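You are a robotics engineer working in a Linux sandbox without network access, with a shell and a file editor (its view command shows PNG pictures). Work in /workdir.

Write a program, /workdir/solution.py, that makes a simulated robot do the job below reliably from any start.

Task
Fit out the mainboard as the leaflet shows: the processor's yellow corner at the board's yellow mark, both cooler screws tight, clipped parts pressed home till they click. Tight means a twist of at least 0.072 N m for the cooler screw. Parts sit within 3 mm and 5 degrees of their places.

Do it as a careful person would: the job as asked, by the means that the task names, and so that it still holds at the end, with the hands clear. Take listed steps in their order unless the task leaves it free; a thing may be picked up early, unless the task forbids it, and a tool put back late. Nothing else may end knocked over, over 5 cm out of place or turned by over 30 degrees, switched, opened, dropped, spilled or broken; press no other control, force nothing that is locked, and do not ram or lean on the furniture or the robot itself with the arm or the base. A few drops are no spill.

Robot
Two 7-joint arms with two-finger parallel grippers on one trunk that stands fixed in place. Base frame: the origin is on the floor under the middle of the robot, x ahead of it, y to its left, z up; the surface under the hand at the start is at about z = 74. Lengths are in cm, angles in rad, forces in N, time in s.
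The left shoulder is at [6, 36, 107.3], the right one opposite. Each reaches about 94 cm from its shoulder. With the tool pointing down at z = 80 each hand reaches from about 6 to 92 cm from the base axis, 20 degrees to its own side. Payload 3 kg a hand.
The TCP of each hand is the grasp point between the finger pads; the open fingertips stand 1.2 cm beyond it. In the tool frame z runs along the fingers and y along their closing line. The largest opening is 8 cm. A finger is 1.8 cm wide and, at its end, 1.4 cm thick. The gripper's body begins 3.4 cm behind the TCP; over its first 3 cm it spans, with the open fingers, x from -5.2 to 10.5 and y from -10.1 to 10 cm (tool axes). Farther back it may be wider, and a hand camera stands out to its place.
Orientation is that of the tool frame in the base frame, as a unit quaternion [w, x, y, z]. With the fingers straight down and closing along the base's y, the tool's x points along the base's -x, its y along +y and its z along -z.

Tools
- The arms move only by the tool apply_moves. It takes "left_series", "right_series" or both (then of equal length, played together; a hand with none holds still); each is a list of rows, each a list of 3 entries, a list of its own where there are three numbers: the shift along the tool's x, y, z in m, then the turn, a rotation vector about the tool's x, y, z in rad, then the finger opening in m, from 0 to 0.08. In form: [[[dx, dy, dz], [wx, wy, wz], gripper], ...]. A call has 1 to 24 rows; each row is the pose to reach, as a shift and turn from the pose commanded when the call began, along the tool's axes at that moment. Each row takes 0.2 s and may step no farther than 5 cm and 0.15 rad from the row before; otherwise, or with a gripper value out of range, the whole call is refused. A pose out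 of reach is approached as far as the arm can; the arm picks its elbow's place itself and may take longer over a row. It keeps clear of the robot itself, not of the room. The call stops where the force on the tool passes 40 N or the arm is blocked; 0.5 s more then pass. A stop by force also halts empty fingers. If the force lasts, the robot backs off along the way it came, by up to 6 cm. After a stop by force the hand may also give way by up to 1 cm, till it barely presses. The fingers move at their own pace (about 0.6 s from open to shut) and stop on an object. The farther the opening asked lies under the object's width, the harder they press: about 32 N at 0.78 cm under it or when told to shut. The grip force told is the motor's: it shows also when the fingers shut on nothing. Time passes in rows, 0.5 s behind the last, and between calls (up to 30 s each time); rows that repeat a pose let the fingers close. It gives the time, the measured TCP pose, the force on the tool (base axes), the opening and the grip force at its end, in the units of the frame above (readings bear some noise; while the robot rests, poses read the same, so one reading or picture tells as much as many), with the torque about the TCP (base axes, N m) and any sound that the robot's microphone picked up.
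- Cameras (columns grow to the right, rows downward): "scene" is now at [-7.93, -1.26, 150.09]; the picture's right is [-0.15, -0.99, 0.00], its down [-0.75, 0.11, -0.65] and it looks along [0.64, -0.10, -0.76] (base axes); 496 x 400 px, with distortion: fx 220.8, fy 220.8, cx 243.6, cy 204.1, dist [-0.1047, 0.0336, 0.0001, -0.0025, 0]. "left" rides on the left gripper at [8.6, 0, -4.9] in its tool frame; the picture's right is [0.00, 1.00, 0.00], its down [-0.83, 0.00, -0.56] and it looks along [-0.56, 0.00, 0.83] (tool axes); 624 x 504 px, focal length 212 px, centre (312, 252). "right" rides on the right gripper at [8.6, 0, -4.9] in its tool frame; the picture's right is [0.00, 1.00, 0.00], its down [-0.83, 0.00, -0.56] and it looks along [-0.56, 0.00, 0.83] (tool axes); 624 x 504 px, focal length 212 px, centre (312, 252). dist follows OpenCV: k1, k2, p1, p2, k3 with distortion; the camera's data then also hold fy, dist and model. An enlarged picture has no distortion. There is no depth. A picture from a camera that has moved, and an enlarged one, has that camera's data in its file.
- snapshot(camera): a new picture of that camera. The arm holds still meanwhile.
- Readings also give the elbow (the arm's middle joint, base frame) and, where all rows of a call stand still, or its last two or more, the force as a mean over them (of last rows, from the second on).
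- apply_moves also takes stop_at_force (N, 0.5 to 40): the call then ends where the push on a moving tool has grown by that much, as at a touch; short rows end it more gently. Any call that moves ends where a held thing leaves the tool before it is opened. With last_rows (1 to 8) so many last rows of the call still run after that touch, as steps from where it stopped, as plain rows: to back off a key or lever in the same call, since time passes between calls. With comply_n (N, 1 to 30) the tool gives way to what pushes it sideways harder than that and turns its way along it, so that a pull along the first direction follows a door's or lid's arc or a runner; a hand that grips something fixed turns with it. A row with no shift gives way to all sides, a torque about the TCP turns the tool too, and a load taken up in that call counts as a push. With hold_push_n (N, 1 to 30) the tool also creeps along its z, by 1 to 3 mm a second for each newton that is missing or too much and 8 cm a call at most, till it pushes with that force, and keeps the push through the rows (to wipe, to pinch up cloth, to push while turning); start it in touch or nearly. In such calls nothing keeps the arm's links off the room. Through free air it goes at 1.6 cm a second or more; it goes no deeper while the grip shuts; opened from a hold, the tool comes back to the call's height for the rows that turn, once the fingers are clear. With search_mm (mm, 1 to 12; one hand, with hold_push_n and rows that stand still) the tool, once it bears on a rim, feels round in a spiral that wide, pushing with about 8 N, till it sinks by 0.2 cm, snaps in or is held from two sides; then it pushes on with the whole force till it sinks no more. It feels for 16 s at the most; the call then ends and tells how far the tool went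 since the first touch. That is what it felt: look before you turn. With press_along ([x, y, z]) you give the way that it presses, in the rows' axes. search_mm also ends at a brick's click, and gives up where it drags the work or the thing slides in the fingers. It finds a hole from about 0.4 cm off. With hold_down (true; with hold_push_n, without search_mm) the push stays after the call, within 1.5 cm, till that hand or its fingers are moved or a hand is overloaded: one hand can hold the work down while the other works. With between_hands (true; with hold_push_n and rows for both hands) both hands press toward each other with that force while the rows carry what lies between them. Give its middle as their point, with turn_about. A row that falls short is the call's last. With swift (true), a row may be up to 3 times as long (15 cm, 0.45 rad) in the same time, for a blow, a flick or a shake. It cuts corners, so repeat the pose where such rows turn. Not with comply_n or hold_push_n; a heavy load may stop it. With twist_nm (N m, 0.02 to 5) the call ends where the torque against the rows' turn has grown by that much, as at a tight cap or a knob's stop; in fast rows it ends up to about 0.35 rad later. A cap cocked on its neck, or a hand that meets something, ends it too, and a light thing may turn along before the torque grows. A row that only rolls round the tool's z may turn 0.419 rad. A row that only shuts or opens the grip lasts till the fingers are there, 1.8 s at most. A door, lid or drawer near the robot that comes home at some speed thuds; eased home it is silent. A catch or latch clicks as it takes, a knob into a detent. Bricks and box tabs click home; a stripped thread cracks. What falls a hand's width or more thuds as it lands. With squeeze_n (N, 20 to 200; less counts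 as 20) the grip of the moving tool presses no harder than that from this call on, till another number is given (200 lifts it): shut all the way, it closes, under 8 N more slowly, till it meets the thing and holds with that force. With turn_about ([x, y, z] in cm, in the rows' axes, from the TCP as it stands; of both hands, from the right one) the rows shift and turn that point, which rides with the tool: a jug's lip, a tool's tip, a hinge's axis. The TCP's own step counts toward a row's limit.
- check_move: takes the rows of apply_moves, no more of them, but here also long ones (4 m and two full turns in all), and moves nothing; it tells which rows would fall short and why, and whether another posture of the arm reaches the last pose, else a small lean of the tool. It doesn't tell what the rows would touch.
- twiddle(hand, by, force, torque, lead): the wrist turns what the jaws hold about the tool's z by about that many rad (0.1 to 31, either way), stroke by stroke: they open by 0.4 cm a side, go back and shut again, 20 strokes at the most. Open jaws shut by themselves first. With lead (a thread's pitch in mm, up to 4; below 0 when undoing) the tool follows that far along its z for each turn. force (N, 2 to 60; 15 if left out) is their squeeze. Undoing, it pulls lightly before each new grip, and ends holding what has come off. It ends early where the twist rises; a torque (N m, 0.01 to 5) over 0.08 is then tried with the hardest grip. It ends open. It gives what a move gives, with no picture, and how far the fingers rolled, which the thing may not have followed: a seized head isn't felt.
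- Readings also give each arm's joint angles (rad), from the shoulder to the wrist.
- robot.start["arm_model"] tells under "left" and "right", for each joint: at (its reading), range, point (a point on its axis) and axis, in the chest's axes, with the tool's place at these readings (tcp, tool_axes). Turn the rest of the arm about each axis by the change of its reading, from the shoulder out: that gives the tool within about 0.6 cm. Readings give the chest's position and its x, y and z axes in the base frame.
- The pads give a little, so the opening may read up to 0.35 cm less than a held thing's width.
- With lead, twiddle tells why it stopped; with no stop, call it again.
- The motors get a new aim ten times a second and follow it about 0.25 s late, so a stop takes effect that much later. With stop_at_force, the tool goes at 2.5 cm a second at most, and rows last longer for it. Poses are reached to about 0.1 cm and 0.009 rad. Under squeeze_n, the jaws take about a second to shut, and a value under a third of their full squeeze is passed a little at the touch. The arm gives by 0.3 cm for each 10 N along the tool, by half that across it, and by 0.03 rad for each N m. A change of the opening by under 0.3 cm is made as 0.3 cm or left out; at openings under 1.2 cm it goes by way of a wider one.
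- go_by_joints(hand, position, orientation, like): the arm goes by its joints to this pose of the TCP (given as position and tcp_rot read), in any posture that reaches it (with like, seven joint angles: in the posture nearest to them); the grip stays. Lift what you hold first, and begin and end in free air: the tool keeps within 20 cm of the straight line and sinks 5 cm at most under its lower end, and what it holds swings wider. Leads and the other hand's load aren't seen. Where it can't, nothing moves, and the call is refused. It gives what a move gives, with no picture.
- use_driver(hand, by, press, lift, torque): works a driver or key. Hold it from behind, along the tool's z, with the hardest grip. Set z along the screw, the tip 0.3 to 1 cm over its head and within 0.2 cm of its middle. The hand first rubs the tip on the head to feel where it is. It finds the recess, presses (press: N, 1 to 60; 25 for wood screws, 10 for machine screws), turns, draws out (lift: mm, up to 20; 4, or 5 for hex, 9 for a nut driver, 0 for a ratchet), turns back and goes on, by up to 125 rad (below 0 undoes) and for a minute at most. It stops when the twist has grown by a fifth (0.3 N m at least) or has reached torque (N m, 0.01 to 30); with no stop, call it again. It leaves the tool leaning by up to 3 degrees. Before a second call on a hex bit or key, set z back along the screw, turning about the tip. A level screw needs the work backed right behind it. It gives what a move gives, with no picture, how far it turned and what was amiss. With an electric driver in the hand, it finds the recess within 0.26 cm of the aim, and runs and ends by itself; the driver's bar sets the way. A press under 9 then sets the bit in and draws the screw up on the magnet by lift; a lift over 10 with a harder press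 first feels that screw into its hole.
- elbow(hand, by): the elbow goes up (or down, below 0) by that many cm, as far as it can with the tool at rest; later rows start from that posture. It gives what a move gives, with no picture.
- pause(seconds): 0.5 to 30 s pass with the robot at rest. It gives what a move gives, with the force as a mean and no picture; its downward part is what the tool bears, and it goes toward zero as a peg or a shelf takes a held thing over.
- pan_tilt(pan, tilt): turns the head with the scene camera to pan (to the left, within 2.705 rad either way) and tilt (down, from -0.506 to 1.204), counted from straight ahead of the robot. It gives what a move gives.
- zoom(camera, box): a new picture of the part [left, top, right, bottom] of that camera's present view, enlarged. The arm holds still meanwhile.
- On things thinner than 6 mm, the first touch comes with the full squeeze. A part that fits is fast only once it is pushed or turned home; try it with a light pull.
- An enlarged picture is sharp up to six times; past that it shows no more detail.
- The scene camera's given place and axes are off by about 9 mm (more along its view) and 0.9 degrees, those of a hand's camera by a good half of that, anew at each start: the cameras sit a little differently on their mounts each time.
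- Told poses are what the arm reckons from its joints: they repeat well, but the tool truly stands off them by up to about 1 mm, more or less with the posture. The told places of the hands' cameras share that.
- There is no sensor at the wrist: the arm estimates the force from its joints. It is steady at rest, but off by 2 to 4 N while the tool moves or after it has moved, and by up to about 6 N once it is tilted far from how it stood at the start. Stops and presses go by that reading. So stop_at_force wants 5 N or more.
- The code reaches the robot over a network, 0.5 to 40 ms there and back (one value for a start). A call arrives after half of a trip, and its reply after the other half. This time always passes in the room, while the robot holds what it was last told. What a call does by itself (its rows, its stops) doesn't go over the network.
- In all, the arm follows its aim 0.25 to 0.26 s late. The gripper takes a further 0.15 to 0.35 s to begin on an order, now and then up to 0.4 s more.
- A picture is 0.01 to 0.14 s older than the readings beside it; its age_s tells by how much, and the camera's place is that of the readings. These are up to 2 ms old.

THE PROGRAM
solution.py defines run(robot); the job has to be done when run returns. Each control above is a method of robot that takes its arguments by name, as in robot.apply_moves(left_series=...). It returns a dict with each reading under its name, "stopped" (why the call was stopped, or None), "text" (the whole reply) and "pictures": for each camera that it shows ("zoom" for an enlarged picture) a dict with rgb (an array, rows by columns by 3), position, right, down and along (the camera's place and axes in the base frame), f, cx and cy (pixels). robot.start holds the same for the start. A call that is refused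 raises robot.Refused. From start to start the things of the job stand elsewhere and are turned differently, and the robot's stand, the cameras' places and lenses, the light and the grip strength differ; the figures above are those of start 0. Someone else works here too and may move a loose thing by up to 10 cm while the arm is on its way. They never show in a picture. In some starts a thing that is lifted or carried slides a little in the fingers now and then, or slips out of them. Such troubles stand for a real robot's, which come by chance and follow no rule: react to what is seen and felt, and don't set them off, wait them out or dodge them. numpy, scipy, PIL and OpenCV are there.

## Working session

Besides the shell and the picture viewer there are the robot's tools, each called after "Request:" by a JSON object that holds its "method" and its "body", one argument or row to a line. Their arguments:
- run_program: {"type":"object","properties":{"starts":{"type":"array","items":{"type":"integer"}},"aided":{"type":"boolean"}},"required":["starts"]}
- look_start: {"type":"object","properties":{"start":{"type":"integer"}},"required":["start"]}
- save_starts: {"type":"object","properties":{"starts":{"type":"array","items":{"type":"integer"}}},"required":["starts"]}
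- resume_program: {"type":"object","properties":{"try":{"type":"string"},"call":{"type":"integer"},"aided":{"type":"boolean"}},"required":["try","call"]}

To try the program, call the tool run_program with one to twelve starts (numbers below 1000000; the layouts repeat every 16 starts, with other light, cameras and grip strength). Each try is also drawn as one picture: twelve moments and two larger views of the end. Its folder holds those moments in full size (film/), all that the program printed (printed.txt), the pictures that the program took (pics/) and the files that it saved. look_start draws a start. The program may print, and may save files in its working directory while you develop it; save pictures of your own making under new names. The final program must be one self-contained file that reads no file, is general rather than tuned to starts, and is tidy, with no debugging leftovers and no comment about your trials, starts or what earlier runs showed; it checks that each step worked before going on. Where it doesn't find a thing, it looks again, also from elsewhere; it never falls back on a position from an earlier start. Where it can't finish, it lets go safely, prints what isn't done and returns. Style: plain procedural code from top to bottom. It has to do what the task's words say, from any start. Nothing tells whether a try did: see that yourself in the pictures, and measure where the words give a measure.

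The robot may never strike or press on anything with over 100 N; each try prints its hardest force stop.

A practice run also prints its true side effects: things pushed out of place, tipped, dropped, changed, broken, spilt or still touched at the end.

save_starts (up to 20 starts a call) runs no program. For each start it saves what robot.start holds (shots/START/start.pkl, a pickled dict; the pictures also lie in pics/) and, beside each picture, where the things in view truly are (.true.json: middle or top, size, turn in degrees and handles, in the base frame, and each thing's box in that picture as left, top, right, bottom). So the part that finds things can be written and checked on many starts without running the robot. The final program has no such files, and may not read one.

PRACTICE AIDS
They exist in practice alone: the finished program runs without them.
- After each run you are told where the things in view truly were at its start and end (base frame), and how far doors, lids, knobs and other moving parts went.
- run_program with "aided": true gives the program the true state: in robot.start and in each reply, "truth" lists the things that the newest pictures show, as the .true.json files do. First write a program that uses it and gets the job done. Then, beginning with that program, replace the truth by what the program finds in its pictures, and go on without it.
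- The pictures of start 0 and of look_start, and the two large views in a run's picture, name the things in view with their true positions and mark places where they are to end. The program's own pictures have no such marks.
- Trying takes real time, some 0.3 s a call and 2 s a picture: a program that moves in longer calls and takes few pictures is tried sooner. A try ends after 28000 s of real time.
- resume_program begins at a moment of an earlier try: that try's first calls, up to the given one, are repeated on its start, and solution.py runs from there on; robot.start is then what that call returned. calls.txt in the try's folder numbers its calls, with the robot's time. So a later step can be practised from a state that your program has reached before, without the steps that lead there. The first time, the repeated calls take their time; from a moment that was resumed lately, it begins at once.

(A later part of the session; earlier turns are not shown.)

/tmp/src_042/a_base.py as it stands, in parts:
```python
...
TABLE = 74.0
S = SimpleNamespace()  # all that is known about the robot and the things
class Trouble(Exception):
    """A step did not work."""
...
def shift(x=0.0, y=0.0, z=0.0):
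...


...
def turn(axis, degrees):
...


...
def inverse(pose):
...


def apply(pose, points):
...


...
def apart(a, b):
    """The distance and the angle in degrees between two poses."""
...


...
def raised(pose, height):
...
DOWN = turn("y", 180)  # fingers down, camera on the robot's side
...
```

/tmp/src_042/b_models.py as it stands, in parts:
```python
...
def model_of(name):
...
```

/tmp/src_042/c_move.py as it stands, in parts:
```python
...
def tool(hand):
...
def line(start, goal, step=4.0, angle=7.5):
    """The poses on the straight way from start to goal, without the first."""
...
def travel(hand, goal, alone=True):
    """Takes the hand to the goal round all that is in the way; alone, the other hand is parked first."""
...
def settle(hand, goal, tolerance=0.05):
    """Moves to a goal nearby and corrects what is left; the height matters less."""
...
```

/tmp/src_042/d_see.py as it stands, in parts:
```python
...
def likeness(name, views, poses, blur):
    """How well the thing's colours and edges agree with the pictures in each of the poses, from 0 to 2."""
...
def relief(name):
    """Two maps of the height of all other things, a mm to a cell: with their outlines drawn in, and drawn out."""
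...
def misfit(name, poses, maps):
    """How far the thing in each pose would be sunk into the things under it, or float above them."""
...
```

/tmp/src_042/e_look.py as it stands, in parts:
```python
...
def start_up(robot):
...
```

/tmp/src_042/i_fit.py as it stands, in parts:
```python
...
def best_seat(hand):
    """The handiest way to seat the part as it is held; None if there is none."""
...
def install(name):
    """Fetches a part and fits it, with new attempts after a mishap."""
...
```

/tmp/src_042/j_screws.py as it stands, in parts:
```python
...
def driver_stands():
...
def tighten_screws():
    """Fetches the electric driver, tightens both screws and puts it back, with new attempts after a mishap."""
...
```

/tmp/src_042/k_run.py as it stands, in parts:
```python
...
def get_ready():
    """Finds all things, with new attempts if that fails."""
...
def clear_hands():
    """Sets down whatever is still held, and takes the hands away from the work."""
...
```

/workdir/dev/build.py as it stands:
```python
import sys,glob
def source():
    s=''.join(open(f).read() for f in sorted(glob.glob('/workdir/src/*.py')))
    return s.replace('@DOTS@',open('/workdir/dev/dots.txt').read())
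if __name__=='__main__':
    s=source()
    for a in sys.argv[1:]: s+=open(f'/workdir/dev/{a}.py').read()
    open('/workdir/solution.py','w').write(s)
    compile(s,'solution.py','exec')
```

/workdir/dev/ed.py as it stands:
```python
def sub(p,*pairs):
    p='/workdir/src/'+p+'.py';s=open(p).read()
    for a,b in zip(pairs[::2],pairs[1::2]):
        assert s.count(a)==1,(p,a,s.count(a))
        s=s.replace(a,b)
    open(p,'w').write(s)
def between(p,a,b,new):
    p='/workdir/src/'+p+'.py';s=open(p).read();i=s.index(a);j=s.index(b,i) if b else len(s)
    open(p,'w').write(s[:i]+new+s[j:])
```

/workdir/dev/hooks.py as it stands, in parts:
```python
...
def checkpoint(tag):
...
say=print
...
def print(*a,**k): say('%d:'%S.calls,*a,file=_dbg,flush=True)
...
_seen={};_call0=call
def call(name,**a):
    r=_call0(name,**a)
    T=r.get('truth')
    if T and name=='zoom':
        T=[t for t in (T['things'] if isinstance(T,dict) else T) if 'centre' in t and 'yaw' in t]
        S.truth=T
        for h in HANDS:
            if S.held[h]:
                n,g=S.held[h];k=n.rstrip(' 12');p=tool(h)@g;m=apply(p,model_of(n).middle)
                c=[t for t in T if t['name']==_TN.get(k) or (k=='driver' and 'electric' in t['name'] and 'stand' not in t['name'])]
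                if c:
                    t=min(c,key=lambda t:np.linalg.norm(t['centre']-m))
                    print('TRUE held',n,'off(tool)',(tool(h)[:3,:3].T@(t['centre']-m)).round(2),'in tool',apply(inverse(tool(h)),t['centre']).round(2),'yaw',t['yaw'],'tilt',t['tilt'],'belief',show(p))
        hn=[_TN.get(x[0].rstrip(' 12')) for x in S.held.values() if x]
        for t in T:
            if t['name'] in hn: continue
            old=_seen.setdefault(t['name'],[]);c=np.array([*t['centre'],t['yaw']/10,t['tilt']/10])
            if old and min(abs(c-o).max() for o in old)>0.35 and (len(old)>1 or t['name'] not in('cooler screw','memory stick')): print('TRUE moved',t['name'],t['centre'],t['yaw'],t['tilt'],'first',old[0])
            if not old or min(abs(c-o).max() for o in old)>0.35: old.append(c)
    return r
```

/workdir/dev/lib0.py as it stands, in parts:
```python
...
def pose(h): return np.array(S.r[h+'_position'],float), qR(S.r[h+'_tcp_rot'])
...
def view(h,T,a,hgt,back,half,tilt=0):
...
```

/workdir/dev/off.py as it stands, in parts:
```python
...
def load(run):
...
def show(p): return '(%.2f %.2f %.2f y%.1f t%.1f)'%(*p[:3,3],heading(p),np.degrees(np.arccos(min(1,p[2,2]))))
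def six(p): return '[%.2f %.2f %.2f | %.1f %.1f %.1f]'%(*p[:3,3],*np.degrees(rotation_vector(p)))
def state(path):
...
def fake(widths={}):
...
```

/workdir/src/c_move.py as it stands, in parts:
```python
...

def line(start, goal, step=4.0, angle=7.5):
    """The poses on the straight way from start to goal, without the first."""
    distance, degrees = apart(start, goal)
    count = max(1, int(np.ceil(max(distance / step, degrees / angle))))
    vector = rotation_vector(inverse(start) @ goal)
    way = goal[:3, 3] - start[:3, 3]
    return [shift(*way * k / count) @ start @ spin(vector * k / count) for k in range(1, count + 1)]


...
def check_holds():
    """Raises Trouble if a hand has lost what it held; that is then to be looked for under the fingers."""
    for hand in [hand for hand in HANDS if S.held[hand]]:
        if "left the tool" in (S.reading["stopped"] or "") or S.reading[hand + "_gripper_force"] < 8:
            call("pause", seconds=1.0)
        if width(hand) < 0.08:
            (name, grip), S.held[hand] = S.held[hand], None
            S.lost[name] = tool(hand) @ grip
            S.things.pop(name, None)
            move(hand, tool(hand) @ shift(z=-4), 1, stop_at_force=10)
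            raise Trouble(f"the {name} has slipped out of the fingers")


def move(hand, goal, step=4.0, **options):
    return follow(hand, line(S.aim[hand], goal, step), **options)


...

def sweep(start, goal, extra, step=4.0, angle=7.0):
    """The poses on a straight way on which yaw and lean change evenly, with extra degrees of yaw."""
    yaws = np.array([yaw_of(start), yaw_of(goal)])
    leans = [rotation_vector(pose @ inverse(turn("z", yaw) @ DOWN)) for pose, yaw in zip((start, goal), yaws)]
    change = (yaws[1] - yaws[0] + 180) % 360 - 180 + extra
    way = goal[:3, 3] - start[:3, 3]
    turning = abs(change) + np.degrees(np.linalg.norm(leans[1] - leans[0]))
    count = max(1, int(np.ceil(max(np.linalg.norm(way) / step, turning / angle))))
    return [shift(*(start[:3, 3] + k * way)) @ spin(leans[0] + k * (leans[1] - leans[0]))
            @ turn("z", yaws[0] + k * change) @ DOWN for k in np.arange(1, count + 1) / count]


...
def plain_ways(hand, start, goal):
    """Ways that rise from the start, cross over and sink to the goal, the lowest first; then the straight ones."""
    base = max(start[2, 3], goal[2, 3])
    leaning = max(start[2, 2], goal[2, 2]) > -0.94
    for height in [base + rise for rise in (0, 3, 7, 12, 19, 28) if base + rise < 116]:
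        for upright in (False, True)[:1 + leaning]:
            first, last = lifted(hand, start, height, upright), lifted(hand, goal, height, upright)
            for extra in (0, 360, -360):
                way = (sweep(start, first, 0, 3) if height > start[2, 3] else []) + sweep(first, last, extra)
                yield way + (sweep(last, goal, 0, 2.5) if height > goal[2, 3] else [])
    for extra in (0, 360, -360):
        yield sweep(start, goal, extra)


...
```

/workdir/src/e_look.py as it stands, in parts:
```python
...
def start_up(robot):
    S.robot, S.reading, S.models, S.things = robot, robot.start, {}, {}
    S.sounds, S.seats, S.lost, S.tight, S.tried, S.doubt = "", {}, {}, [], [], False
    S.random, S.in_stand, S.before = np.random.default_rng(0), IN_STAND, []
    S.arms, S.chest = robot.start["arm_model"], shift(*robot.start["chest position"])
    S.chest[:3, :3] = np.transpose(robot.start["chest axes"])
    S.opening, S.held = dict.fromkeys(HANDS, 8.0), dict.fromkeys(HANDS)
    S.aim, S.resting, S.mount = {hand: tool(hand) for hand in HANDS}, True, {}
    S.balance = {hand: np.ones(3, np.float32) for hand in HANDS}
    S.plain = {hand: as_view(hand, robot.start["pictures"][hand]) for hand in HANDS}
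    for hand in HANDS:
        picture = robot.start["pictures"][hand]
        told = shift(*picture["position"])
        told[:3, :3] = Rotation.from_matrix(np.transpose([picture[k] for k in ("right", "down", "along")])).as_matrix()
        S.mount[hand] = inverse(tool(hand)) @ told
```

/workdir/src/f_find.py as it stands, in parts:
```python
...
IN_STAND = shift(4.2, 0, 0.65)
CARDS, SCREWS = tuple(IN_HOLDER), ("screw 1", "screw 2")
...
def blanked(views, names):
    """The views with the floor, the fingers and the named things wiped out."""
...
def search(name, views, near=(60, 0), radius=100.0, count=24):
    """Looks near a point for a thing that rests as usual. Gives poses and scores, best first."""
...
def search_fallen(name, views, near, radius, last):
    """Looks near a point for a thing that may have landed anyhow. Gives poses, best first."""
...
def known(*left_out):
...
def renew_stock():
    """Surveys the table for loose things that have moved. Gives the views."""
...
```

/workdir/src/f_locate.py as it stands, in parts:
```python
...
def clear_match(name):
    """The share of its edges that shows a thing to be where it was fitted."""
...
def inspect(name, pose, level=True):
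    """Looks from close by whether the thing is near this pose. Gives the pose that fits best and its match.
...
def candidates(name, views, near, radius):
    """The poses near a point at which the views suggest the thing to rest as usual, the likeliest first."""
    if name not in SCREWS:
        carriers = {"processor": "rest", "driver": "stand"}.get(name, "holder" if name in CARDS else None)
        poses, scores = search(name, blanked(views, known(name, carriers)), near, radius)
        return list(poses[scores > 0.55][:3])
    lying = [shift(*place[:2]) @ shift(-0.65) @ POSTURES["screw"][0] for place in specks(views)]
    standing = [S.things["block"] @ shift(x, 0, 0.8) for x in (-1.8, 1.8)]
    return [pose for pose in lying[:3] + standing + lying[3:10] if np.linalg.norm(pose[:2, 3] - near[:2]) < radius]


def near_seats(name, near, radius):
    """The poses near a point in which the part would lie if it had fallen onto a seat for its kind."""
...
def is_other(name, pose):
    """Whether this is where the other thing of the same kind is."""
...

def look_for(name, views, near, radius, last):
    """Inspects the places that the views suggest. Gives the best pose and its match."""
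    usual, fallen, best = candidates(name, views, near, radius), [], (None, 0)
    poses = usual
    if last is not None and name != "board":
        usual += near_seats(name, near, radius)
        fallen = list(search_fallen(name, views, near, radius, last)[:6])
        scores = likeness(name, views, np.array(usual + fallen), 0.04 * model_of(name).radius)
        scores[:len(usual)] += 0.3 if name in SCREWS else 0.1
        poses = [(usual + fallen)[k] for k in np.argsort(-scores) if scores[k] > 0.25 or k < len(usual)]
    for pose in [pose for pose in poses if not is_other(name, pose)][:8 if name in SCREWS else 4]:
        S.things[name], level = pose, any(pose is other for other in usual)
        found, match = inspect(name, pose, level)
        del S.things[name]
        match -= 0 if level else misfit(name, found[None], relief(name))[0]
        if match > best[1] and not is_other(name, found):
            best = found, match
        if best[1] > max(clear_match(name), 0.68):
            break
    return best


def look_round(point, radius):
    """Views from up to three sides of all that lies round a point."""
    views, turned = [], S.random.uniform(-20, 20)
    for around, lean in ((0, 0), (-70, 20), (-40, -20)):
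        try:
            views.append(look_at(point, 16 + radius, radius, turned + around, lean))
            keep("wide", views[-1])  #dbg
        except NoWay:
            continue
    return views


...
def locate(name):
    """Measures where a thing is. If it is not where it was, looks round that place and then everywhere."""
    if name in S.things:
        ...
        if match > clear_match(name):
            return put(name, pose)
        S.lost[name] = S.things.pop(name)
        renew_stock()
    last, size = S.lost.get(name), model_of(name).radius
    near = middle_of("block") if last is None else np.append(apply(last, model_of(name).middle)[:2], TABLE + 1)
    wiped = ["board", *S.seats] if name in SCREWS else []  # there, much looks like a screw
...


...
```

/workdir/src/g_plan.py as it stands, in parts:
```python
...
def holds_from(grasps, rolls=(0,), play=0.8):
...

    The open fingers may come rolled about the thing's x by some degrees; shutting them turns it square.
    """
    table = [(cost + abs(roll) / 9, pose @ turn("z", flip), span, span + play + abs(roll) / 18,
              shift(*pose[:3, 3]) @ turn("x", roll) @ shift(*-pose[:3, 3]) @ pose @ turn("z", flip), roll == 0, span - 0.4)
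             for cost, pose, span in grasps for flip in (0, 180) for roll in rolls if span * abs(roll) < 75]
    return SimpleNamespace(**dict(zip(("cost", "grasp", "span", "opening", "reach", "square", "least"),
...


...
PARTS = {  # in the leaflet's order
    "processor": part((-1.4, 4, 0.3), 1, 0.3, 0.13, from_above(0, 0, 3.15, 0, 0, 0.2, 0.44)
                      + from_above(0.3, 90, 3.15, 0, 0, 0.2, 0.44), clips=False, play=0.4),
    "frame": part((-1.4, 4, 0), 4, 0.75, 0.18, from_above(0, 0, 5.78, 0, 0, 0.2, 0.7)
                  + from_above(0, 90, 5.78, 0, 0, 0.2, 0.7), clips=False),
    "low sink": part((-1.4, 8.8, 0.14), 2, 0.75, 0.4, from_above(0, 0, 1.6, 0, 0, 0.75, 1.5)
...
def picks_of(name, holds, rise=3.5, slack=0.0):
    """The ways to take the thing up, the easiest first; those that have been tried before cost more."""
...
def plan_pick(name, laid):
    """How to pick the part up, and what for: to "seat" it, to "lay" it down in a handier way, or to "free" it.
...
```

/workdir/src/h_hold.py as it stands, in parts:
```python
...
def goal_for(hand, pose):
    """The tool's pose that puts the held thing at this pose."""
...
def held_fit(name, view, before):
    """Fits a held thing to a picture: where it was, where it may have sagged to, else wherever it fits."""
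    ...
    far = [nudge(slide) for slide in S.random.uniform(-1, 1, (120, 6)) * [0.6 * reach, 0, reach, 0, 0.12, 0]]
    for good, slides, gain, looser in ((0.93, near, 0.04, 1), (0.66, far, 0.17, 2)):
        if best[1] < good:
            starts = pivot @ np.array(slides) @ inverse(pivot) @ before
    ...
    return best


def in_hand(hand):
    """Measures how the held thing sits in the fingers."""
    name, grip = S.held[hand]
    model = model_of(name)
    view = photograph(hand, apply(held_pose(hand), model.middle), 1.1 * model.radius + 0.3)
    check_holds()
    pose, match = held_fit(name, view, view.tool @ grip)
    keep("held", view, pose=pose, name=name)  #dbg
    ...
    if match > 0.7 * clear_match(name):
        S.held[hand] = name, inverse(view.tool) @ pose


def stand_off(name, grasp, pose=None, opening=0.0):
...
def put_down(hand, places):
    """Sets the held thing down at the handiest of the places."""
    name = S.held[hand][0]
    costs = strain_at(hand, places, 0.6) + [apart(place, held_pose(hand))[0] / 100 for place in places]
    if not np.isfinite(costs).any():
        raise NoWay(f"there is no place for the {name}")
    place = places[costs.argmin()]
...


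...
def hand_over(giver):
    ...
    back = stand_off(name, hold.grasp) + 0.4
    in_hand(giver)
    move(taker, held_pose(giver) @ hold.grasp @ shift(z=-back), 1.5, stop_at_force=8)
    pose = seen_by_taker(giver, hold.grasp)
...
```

```bash
cd /workdir && cat > /tmp/q.py <<'E'
exec(open('/workdir/dev/off.py').read())
state('042_start225/state_noway_718.pkl');fake();S.tried=[]
n='video card'
for k in S.things: print(k,show(S.things[k]))
H=PARTS[n].holds
for p in picks_of(n,H):
    T=p.pose@p.hold.reach
    print(p.hand,round(p.cost,1),p.hold.grasp[:3,3].round(1),'roll %.0f'%apart(p.hold.grasp,p.hold.reach)[1],show(T),T[:3,2].round(2),'open %.1f'%p.hold.opening)
E
python3 /tmp/q.py; python3 dev/v.py "042_start225:714,717" 2 0.9
```

```text
board (58.81 -0.08 75.58 y86.3 t0.0)
stand (78.02 -41.09 74.00 y-88.3 t0.0)
driver (78.11 -45.26 74.65 y-88.8 t0.0)
holder (57.21 -25.10 74.00 y-90.0 t0.0)
memory 1 (56.45 6.68 75.77 y86.3 t0.0)
memory 2 (56.60 9.08 75.77 y86.3 t0.0)
network card (67.18 -6.99 75.73 y86.3 t0.0)
leaflet (82.31 -5.54 74.40 y1.4 t30.0)
video card (75.09 -23.91 76.27 y-141.9 t87.9)
block (60.37 19.47 74.00 y179.6 t0.0)
rest (47.04 18.63 74.00 y-102.8 t0.0)
frame (54.73 -1.22 75.58 y-3.7 t0.0)
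low sink (49.94 -0.91 75.72 y86.3 t0.0)
tall sink (53.87 -8.38 75.72 y-93.7 t0.0)
drive sink (59.98 -3.77 75.72 y86.3 t0.0)
chipset sink (66.12 7.46 75.72 y86.3 t0.0)
fan (54.73 -1.22 79.32 y-93.7 t0.0)
cooler (54.73 -1.22 76.32 y86.3 t0.0)
processor (54.73 -1.22 75.88 y86.3 t0.0)
screw 1 (55.03 3.47 76.40 y-101.2 t0.0)
screw 2 (54.43 -5.91 76.40 y-93.7 t0.0)
right 0.3 [-3.1  0.1  3.2] roll 0 (75.59 -19.51 76.32 y-141.9 t176.3) [-0.06 -0.01 -1.  ] open 7.1
right 0.9 [-3.1  0.3  3.2] roll 0 (75.60 -19.51 76.48 y-142.3 t170.9) [ 0.1   0.12 -0.99] open 7.1
right 1.3 [-3.1  0.3  3.2] roll 0 (75.60 -19.51 76.48 y-141.4 t164.8) [-0.23 -0.13 -0.96] open 7.1
right 1.8 [-3.1  0.1  3.2] roll 11 (75.59 -19.51 76.32 y-141.9 t170.5) [ 0.05 -0.16 -0.99] open 7.7
right 2.1 [-3.1  0.1  3.2] roll 11 (75.59 -19.51 76.32 y38.1 t170.5) [ 0.05 -0.16 -0.99] open 7.7
right 2.3 [-3.1  0.3  3.2] roll 11 (75.60 -19.51 76.48 y-143.8 t162.5) [-0.11 -0.28 -0.95] open 7.7
right 2.4 [-3.1  0.3  3.2] roll 11 (75.60 -19.51 76.48 y-140.0 t167.5) [ 0.22 -0.02 -0.98] open 7.7
right 2.7 [-3.1  0.3  3.2] roll 11 (75.60 -19.51 76.48 y40.0 t167.5) [ 0.22 -0.02 -0.98] open 7.7
right 3.4 [-3.1  0.1  3.2] roll 0 (75.59 -19.51 76.32 y38.1 t176.3) [-0.06 -0.01 -1.  ] open 7.1
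right 4.0 [-3.1  0.4  3.2] roll 11 (75.61 -19.51 76.58 y-145.9 t151.5) [-0.27 -0.39 -0.88] open 7.7
right 4.7 [7.4 0.4 3.4] roll 11 (67.19 -25.77 77.16 y-145.9 t151.5) [-0.27 -0.39 -0.88] open 7.2
right 5.0 [7.4 0.4 3.4] roll 0 (67.19 -25.77 77.19 y36.7 t147.0) [ 0.41  0.36 -0.84] open 6.6
right 7.2 [7.4 0.4 3.4] roll 0 (67.19 -25.77 77.17 y35.9 t135.1) [ 0.54  0.45 -0.71] open 6.6
right 8.2 [7.4 0.4 3.4] roll 11 (67.19 -25.77 77.17 y24.8 t133.7) [ 0.46  0.56 -0.69] open 7.2
right 8.3 [-3.1  0.4  3.2] roll 11 (75.61 -19.51 76.62 y44.3 t146.1) [ 0.51  0.24 -0.83] open 7.7
```

View /tmp/a.png

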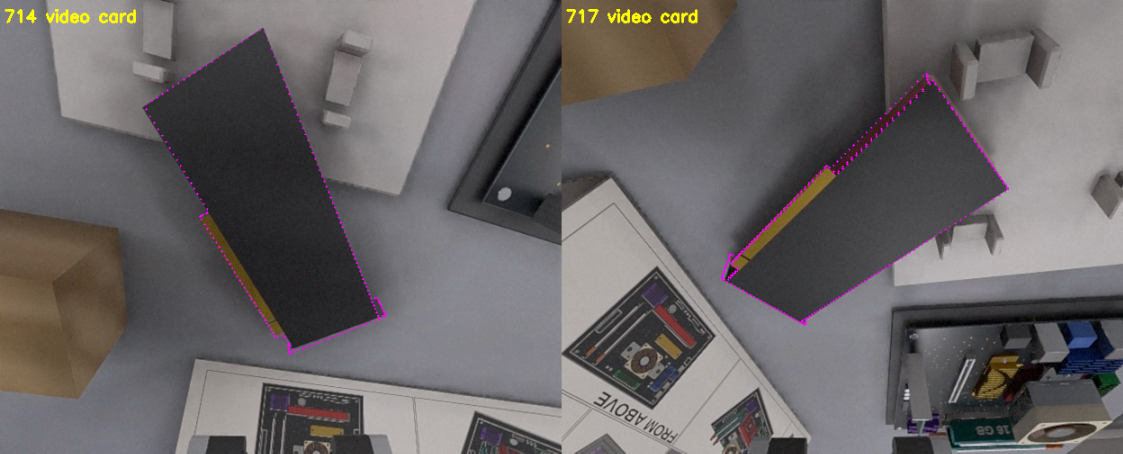

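```bash
cd /workdir && for d in runs/035* runs/036* runs/038* runs/042*; do echo "== $d: $(cat $d/printed.txt | cut -c1-70 | tr '\n' ';' | sed 's/has slipped out of the fingers/SLIP/g; s/the //g' | cut -c1-330)"; done
```

```text
== runs/035_start128: 91 processor does not sit right;127 processor is not to be seen;150 processor is not to be seen;173 processor is not to be seen;196 processor is not to be seen;219 processor is not to be seen;enough;
== runs/035_start130: 311 cooler is no longer where it was;436 cooler does not go into its seat;459 cooler is no longer where it was;470 cooler is no longer where it was;481 cooler is no longer where it was;556 there is no place for screw 1;enough;
== runs/035_start133: 93 processor has turned in fingers;347 cooler is no longer where it was;354 cooler is no longer where it was;361 cooler is no longer where it was;396 cooler has turned in fingers;450 no camera can be brought near;enough;
== runs/035_start137: 147 low sink is no longer where it was;154 low sink is no longer where it was;274 drive sink is no longer where it was;479 screw 2 cannot be seated as it is held;505 fingers did not get hold of screw 2;522 no hand can take screw 2;enough;
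== runs/036_start144: 264 chipset sink is no longer where it was;358 screw 1 cannot be passed to other hand;510 screw 2 does not sit right;788 left hand has no clear way;835 left hand has no clear way;876 left hand has no clear way;enough;
== runs/036_start145: 240 tall sink SLIP;281 tall sink is not to be seen;314 tall sink is not to be seen;347 tall sink is not to be seen;380 tall sink is not to be seen;413 tall sink is not to be seen;enough;
== runs/036_start146: 256 drive sink SLIP;284 drive sink is not to be seen;306 drive sink is not to be seen;329 drive sink is not to be seen;352 drive sink is not to be seen;375 drive sink is not to be seen;enough;
== runs/036_start147: 447 screw 2 does not sit right;749 right hand does not get there;760 right hand does not get there;771 right hand does not get there;782 right hand does not get there;793 right hand does not get there;enough;
== runs/036_start148: 394 screw 1 does not sit right;409 screw 1 is no longer where it was;490 left hand has no clear way;530 left hand has no clear way;581 left hand has no clear way;621 left hand has no clear way;enough;
== runs/038_start177: 127 frame SLIP;314 cooler is no longer where it was;517 screw 2 SLIP;538 no hand can take screw 2;541 no hand can take screw 2;544 no hand can take screw 2;enough;
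== runs/038_start178: 137 frame SLIP;447 no hand can take screw 1;453 no hand can take screw 1;505 no hand can take screw 1;509 no hand can take screw 1;512 no hand can take screw 1;enough;
== runs/038_start179: 230 drive sink is no longer where it was;552 right hand has no clear way;578 right hand has no clear way;834 left hand has no clear way;923 right hand has no clear way;1014 left hand has no clear way;enough;
== runs/038_start180: 103 processor SLIP;189 processor is not to be seen;218 no hand can take processor;265 no hand can take processor;272 no hand can take processor;627 screw 2 is no longer where it was;enough;
== runs/038_start182: 455 right hand has no clear way;485 right hand has no clear way;513 right hand has no clear way;573 right hand has no clear way;574 right hand has no clear way;776 ALL DONE;
== runs/038_start183: 302 cooler SLIP;486 screw 2 SLIP;613 right hand has no clear way;635 right hand has no clear way;659 right hand has no clear way;691 right hand has no clear way;enough;
== runs/038_start185: 491 screw 2 cannot be seated as it is held;799 fan does not click home;1010 ALL DONE;
== runs/038_start187: 301 cooler SLIP;326 cooler SLIP;854 video card does not click home;970 ALL DONE;
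== runs/042_start224: 117 frame is no longer where it was;867 ALL DONE;
== runs/042_start225: 718 right hand has no clear way;726 right hand has no clear way;764 other hand did not get hold of video card;877 ALL DONE;
== runs/042_start229: 123 frame is no longer where it was;759 ALL DONE;
== runs/042_start232: 761 ALL DONE;
== runs/042_start233: 775 video card SLIP;881 ALL DONE;
== runs/042_start234: 56 board's dots are not to be seen;116 board's dots are not to be seen;819 memory 1 is not to be seen;909 memory 1 is not to be seen;997 memory 1 is not to be seen;1034 right hand has met something;1186 memory 1 is not to be seen;1449 memory 2 is not to be seen;1538 memory 2 is not to be seen;1577 right hand has met something;en
== runs/042_start236: 779 ALL DONE;
== runs/042_start237: 167 low sink SLIP;743 network card SLIP;771 fingers met something;783 fingers met something;808 fingers met something;821 fingers met something;835 fingers met something;874 fingers met something;887 fingers met something;901 fingers met something;enough;
== runs/042_start238: 113 frame is no longer where it was;342 chipset sink SLIP;480 cooler is not to be seen;551 cooler is not to be seen;611 cooler is not to be seen;671 cooler is not to be seen;729 cooler is not to be seen;789 no hand can take cooler;871 cooler is not to be seen;962 fingers did not get hold of cooler;enough;
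== runs/042_start239: 757 ALL DONE;
```

```bash
cd /workdir && cat dev/e13.py dev/e14.py dev/e10.py dev/t20.py dev/lint.py
```

```text
# drop campaign: every named part is let fall once at a random point of its carry
_rng=np.random.default_rng(int(_tm.time()*1000)%100000);_due={};_travel0=travel;_pick0=pick;MAX_TROUBLES=99
def let_fall(hand,rest_):
    name=S.held[hand][0];print('DROP',name,show(held_pose(hand)))
    S.opening[hand]=min(8,width(hand)+1.2)
    call('apply_moves',**{hand+'_series':rows(hand,(list(rest_)+[rest_[-1]]*4)[:4])});review_aim(hand,0)
    move(hand,raised(tool(hand),3)) if not check_none(hand) else 0
def check_none(hand):
    h=S.held[hand];S.held[hand]=None;move(hand,tool(hand)@shift(z=-3));set_fingers(hand,0);S.lost[h[0]]=S.dropped;S.things.pop(h[0],None)
    raise Trouble('DROPPED '+h[0])
def travel(hand,goal,alone=True):
    name=S.held[hand] and S.held[hand][0]
    if name and _due.get(name):
        _due[name]-=1
        if not _due[name]:
            if alone: park(other_hand(hand))
            way=route(hand,S.aim[hand],goal,all_but(hand))
            if way:
                k=min(len(way)-1,int(_rng.uniform(0.35,1.15)*len(way)))
                if k: follow(hand,way[:k])
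                S.dropped=way[min(k+1,len(way)-1)]@S.held[hand][1]
                let_fall(hand,way[k:])
    return _travel0(hand,goal,alone)
_ts0=trouble_seen;_cnt={}
def trouble_seen(t):
    _cnt.setdefault(S.now,[]).append('%d %s'%(S.calls,str(t)[-42:]));checkpoint('trouble') if 'DROPPED' not in str(t) else 0
    if len(_cnt[S.now])>=8: raise Enough

_left={};_bring0=bring_over;_top0=shows_top;_force=set()
def bring_over(hand,seat,height):
    n=S.held[hand][0]
    if _left.get(n): _left[n]-=1;_due[n]=1
    return _bring0(hand,seat,height)
def shows_top(name,view,pose):
    r=_top0(name,view,pose)
    if name in _force: _force.discard(name);print('FORCED flip',r);return False
    return r
def campaign(robot,names,drops,flips=()):
    start_up(robot);S.now='ready';get_ready()
    for name in names:
        if name in SCREWS+('fan',) and 'cooler' not in S.seats or name=='cooler' and 'processor' not in S.seats: continue
        S.now=name;_left[name]=drops.get(name,0);c=S.calls
        if name in flips: _force.add(name);S.lost[name]=S.things.pop(name)
        try: install(name)
        except (Enough,Trouble): pass
        T=_cnt.get(name,[]);U=[t for t in T if 'DROPPED' not in t]
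        if name not in S.seats or U: say(name,'OK' if name in S.seats else 'FAILED',c,len(T)-len(U),U[:3])
        checkpoint(name)
        if any(S.held.values()): clear_hands()
    clear_hands();say(S.calls,'done',len(S.seats))

@guarded
def run(robot):
    k=int(_os.getcwd().split('start')[-1])
    campaign(robot,['processor','frame','low sink','tall sink','drive sink','cooler',*SCREWS]+['fan']*(k%2),{'screw 1':2,'screw 2':2},['fan'] if k%2 else ['frame'])
def only(robot,names):
    start_up(robot)
    get_ready()
    for name in PARTS:
        if name in names:
            install(name);checkpoint(name)
        elif name not in SCREWS and name not in CARDS:
            S.seats[name+' 11']=PARTS[name].seats[0];put('board',S.things['board'])
    clear_hands();say(S.calls,'done')
@guarded
def run(robot):
    global MAX_TROUBLES
    MAX_TROUBLES=4
    only(robot,CARDS)
# stock-taking on all logged surveys: python3 dev/t20.py part parts
exec(open('/workdir/dev/off.py').read())
import io,contextlib,os
TN={'holder':'card holder','video card':'video card','cooler':'processor cooler','stand':'tool block','block':'screw block','rest':'processor rest','frame':'socket frame','fan':'cooler fan','low sink':'low regulator heat sink','tall sink':'tall regulator heat sink','drive sink':'drive heat sink','chipset sink':'chipset heat sink','leaflet':'leaflet'}
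R=sorted(glob.glob('/workdir/runs/04[0-9]*/log.pkl')+glob.glob('/workdir/runs/038*/log.pkl'))[::-1]
if len(sys.argv)>3: R=[r for r in R if any(k in r for k in sys.argv[3:])]
checkpoint=lambda t:0
for f in R[int(sys.argv[1])::int(sys.argv[2])]:
    r=f.split('/')[-2];L=load(r);i=[k for k,l in enumerate(L) if l['tag'] in('screw 1','processor')]
    if not i: continue
    l=L[i[0]];A=[x for x in L[:i[0]] if x['tag']=='survey'][-9:];V=[x['view'] for x in A]
    T={t['name']:t for x in A for t in (x['truth'] or [])}
    state(r+'/state_stock*');S.things={'board':l['things']['board']};del L
    b=io.StringIO()
    with contextlib.redirect_stdout(b): take_stock(V)
    sc={x.split(' [')[0]:x.split('[')[1].split(']')[0] for x in b.getvalue().splitlines()}
    out=[]
    for n,tn in TN.items():
        if tn in T:
            d=np.linalg.norm((middle_of(n)-T[tn]['centre'])[:2])
            if d>{'leaflet':5,'video card':1.2}.get(n,.7): out.append('%s %.1f [%s]'%(n,d,sc.get(n)))
    print(r[4:],int(r.split('start')[1])%16,'cooler',sc['cooler'],out,flush=True)
import sys,dis,builtins,types,re
src=open(sys.argv[1] if len(sys.argv)>1 else '/workdir/solution.py').read()
code=compile(src,'s','exec');defined=set();used=set()
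def walk(c):
    for i in dis.get_instructions(c):
        if i.opname in('STORE_NAME','STORE_GLOBAL'): defined.add(i.argval)
        if i.opname in('LOAD_GLOBAL','LOAD_NAME'): used.add(i.argval)
    for k in c.co_consts:
        if isinstance(k,types.CodeType): walk(k)
walk(code)
print('undefined',used-defined-set(dir(builtins)));print('unused',defined-used)
a=set(re.findall(r'\bS\.(\w+)',src));print('S',sorted(a))
print('long',[i+1 for i,l in enumerate(src.split('\n')) if len(l)>120 and '#dbg' not in l][:30])
```

```bash
cd /workdir && cat > /tmp/p.py <<'E'
exec(open('dev/ed.py').read())
sub('g_plan','''    The open fingers may come rolled about the thing's x by some degrees; shutting them turns it square.
''','''    To a thin thing, the open fingers may come rolled about its x by some degrees; shutting them turns it square.
''','for roll in rolls if span * abs(roll) < 75]','for roll in rolls if span < 3 or not roll]')
sub('c_move','def line(start, goal, step=4.0, angle=7.5):','def line(start, goal, step=PACE, angle=7.5):',
'def move(hand, goal, step=4.0, **options):','def move(hand, goal, step=PACE, **options):',
'def sweep(start, goal, extra, step=4.0, angle=7.0):','def sweep(start, goal, extra, step=PACE, angle=7.0):',
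'''def call(name''','''PACE = 3.0  # the longest step of a row


def call(name''',
'''    for height in [base + rise for rise in (0, 3, 7, 12, 19, 28) if base + rise < 116]:
''','''    heights = [base + rise for rise in (0, 3, 7, 12, 19, 28) if base + rise < 116]
    if np.linalg.norm((goal - start)[:2, 3]) > 10:
        heights.sort(key=lambda height: height < TABLE + 8)  # something may lie there that has not been seen
    for height in heights:
''','sweep(start, first, 0, 3)','sweep(start, first, 0)','sweep(last, goal, 0, 2.5)','sweep(last, goal, 0, 2)')
sub('h_hold','''    for good, slides, gain, looser in ((0.93, near, 0.04, 1), (0.66, far, 0.17, 2)):
''','''    drooped = [turn("y", pitch) for pitch in range(-90, 91, 6) if name in CARDS]
    for good, slides, gain, looser in ((0.93, near, 0.04, 1), (0.66, far + drooped, 0.17, 2)):
''',
'''    """Measures how the held thing sits in the fingers."""
''','''    """Measures how the held thing sits in the fingers. Gives the angle by which it has turned in them."""
''','''        S.held[hand] = name, inverse(view.tool) @ pose
''','''        S.held[hand] = name, inverse(view.tool) @ pose
    return apart(grip, S.held[hand][1])[1]
''','''    in_hand(hand)
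    settle(hand, goal_for(hand, raised(place, 2.6)), 0.08)
''','''    if in_hand(hand) > 8:
        travel(hand, goal_for(hand, raised(place, 3)))
    settle(hand, goal_for(hand, raised(place, 2.6)), 0.08)
''','''    in_hand(giver)
    move(taker''','''    if in_hand(giver) > 8:
        raise Trouble(f"the {name} has turned in the fingers")
    move(taker''')
sub('i_fit','''    name, grip = S.held[hand]
    kind, aim = PARTS[name], seat @ shift(*aside)
    in_hand(hand)
    if apart(grip, S.held[hand][1])[1] > 3 and best_seat(hand) is None:
''','''    name = S.held[hand][0]
    kind, aim, turned = PARTS[name], seat @ shift(*aside), in_hand(hand)
    if turned > 8 and name not in SCREWS or turned > 3 and best_seat(hand) is None:
''')
sub('e_look','''    S.random, S.in_stand, S.before = np.random.default_rng(0), IN_STAND, []
''','''    S.random, S.in_stand, S.before, S.rejected = np.random.default_rng(0), IN_STAND, [], []
''')
sub('f_locate','''        poses, scores = search(name, blanked(views, known(name, carriers)), near, radius)
        return list(poses[scores > 0.55][:3])
''','''        poses, scores = search(name, blanked(views, known(name, carriers)), near, radius, count=128)
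        return list(poses[scores > 0.55])
''')
between('f_locate','def look_for(','def look_round(','''def rejections(name, pose):
    """How often a close look has failed to show the thing at this place and with this side up."""
    middle = model_of(name).middle
    return sum(np.linalg.norm(apply(pose - old, middle)) < 1 and np.abs(pose - old)[2, :3].max() < 0.4
               for other, old in S.rejected if other == name)


def look_for(name, views, near, radius, last):
    """Inspects the places that the views suggest. Gives the best pose and its match."""
    poses, best = candidates(name, views, near, radius), (None, 0)
    usual, scores = len(poses), 2 - 0.01 * np.arange(len(poses))
    if last is not None and name != "board":
        poses += near_seats(name, near, radius)
        usual = len(poses)
        poses += list(search_fallen(name, views, near, radius, last)[:6])
        scores = likeness(name, views, np.array(poses), 0.04 * model_of(name).radius)
        scores[:usual] += 0.1 if name in dict(S.tried) and name not in SCREWS else 0.3
    left = [k for k, pose in enumerate(poses) if (k < usual or scores[k] > 0.25) and not is_other(name, pose)]
    for _ in range(min(len(left), 8 if name in SCREWS else 5)):
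        k = max(left, key=lambda k: scores[k] - 0.15 * rejections(name, poses[k]))
        left.remove(k)
        S.things[name] = poses[k]
        found, match = inspect(name, poses[k], k < usual)
        del S.things[name]
        match -= 0 if k < usual else misfit(name, found[None], relief(name))[0]
        if match > best[1] and not is_other(name, found):
            best = found, match
        if best[1] > max(clear_match(name), 0.68):
            break
        S.rejected.append((name, poses[k]))
    return best


''')
sub('f_locate','''        S.lost[name] = S.things.pop(name)
        renew_stock()
''','''        S.lost[name] = S.things.pop(name)
        S.rejected.append((name, S.lost[name]))
        renew_stock()
''')
E
python3 /tmp/p.py; cat > /tmp/q.py <<'E'
exec(open('/workdir/dev/off.py').read())
state('042_start225/state_noway_718.pkl');fake();S.tried=[]
L=load('042_start225')
l0=[l for l in L if l['call']==747][0]
for l in L:
    if l['tag']=='held' and l['call'] in (747,753,770):
        v=l['view'];n,g=l['held']['right'];t=time.time()
        p,m=held_fit(n,v,v.tool@g)
        print(l['call'],six(inverse(v.tool)@p@inverse(g)),round(m,2),apply(inverse(v.tool)@p,model_of(n).middle),time.time()-t)
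p,purpose=plan_pick('video card',False);print(purpose,p.hand,p.cost,six(p.hold.reach@DOWN))
E
python3 /tmp/q.py
```

```text
747 [-0.24 -0.02 -0.03 | -1.0 16.3 0.2] 0.59 [-6.067 -0.1    0.572] 1.3689227104187012
753 [0.43 0.03 0.18 | 0.1 -41.9 -0.4] 0.86 [-3.143  0.012 -4.457] 1.3127925395965576
770 [-0.57 -0.11 -0.55 | -0.0 5.6 0.1] 0.85 [-6.287 -0.163 -0.821] 1.3797972202301025
plan video card None 6 inf
seat right 5.002664013777476 [7.40 0.40 3.44 | -86.8 28.2 -28.2]
```

```bash
cd /workdir && cat > /tmp/p.py <<'E'
exec(open('dev/ed.py').read())
sub('h_hold','''    drooped = [turn("y", pitch) for pitch in range(-90, 91, 6) if name in CARDS]
''','''    lever = apply(inverse(pivot) @ before, model_of(name).middle)
    drooped = [turn("y", pitch) for pitch in range(-90, 91, 6)
               if name in CARDS and apply(pivot @ turn("y", pitch), lever)[2] < apply(pivot, lever)[2]]
''')
sub('i_fit','if turned > 8 and name','if turned > 15 and name')
E
python3 /tmp/p.py; python3 /tmp/q.py
cat > dev/e15.py <<'E'

_bring1=bring_over
@guarded
def run(robot):
    k=int(_os.getcwd().split('start')[-1])
    start_up(robot);S.now='ready';get_ready()
    drops={'memory %d'%(1+k%2):1,'network card':1,'video card':1}
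    for name in list(PARTS)[:9]+['driver']+list(PARTS)[9:]:
        S.now=name;_left[name]=drops.get(name,0) if name!='driver' else int(k%3==0);c=S.calls
        try: install(name) if name!='driver' else tighten_screws()
        except (Enough,Trouble): pass
        ok=name in S.seats if name!='driver' else len(S.tight)==2 and driver_stands()
        T=_cnt.get(name,[]);U=[t for t in T if 'DROPPED' not in t]
        if not ok or U: say(name,'OK' if ok else 'FAILED',c,len(T)-len(U),U[:3])
        checkpoint(name)
        if any(S.held.values()): clear_hands()
        if not ok and name not in CARDS+('driver',): break
    clear_hands();say(S.calls,'done',len(S.seats))
E
python3 dev/build.py hooks e13 e15 && python3 dev/lint.py | cut -c1-400
```

```text
747 [-0.24 -0.02 -0.03 | -1.0 16.3 0.2] 0.59 [-6.067 -0.1    0.572] 1.2437376976013184
753 [-0.55 0.07 0.19 | 2.8 54.7 -0.0] 0.74 [-4.745 -0.064  4.268] 1.1103034019470215
770 [-0.57 -0.11 -0.55 | -0.0 5.6 0.1] 0.85 [-6.287 -0.163 -0.821] 1.1296484470367432
plan video card None 6 inf
seat right 5.002664013777476 [7.40 0.40 3.44 | -86.8 28.2 -28.2]
undefined set()
unused {'__static_attributes__', '__doc__', '__firstlineno__', '_ts0', '__module__', '__qualname__', 'restore', '_bring1', '_pick0', 'campaign'}
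S ['aim', 'arms', 'balance', 'before', 'calls', 'chest', 'doubt', 'dropped', 'held', 'idle', 'in_stand', 'lost', 'models', 'mount', 'now', 'noway', 'opening', 'origin', 'plain', 'random', 'reading', 'rejected', 'resting', 'robot', 'seats', 'sounds', 'table_edge', 'things', 'tight', 'tried', 'troubles', 'truth']
long [1291, 1611, 1665, 1868, 1939, 2561, 2563, 2567, 2578, 2592, 2603, 2606, 2611, 2622, 2639, 2654]
```

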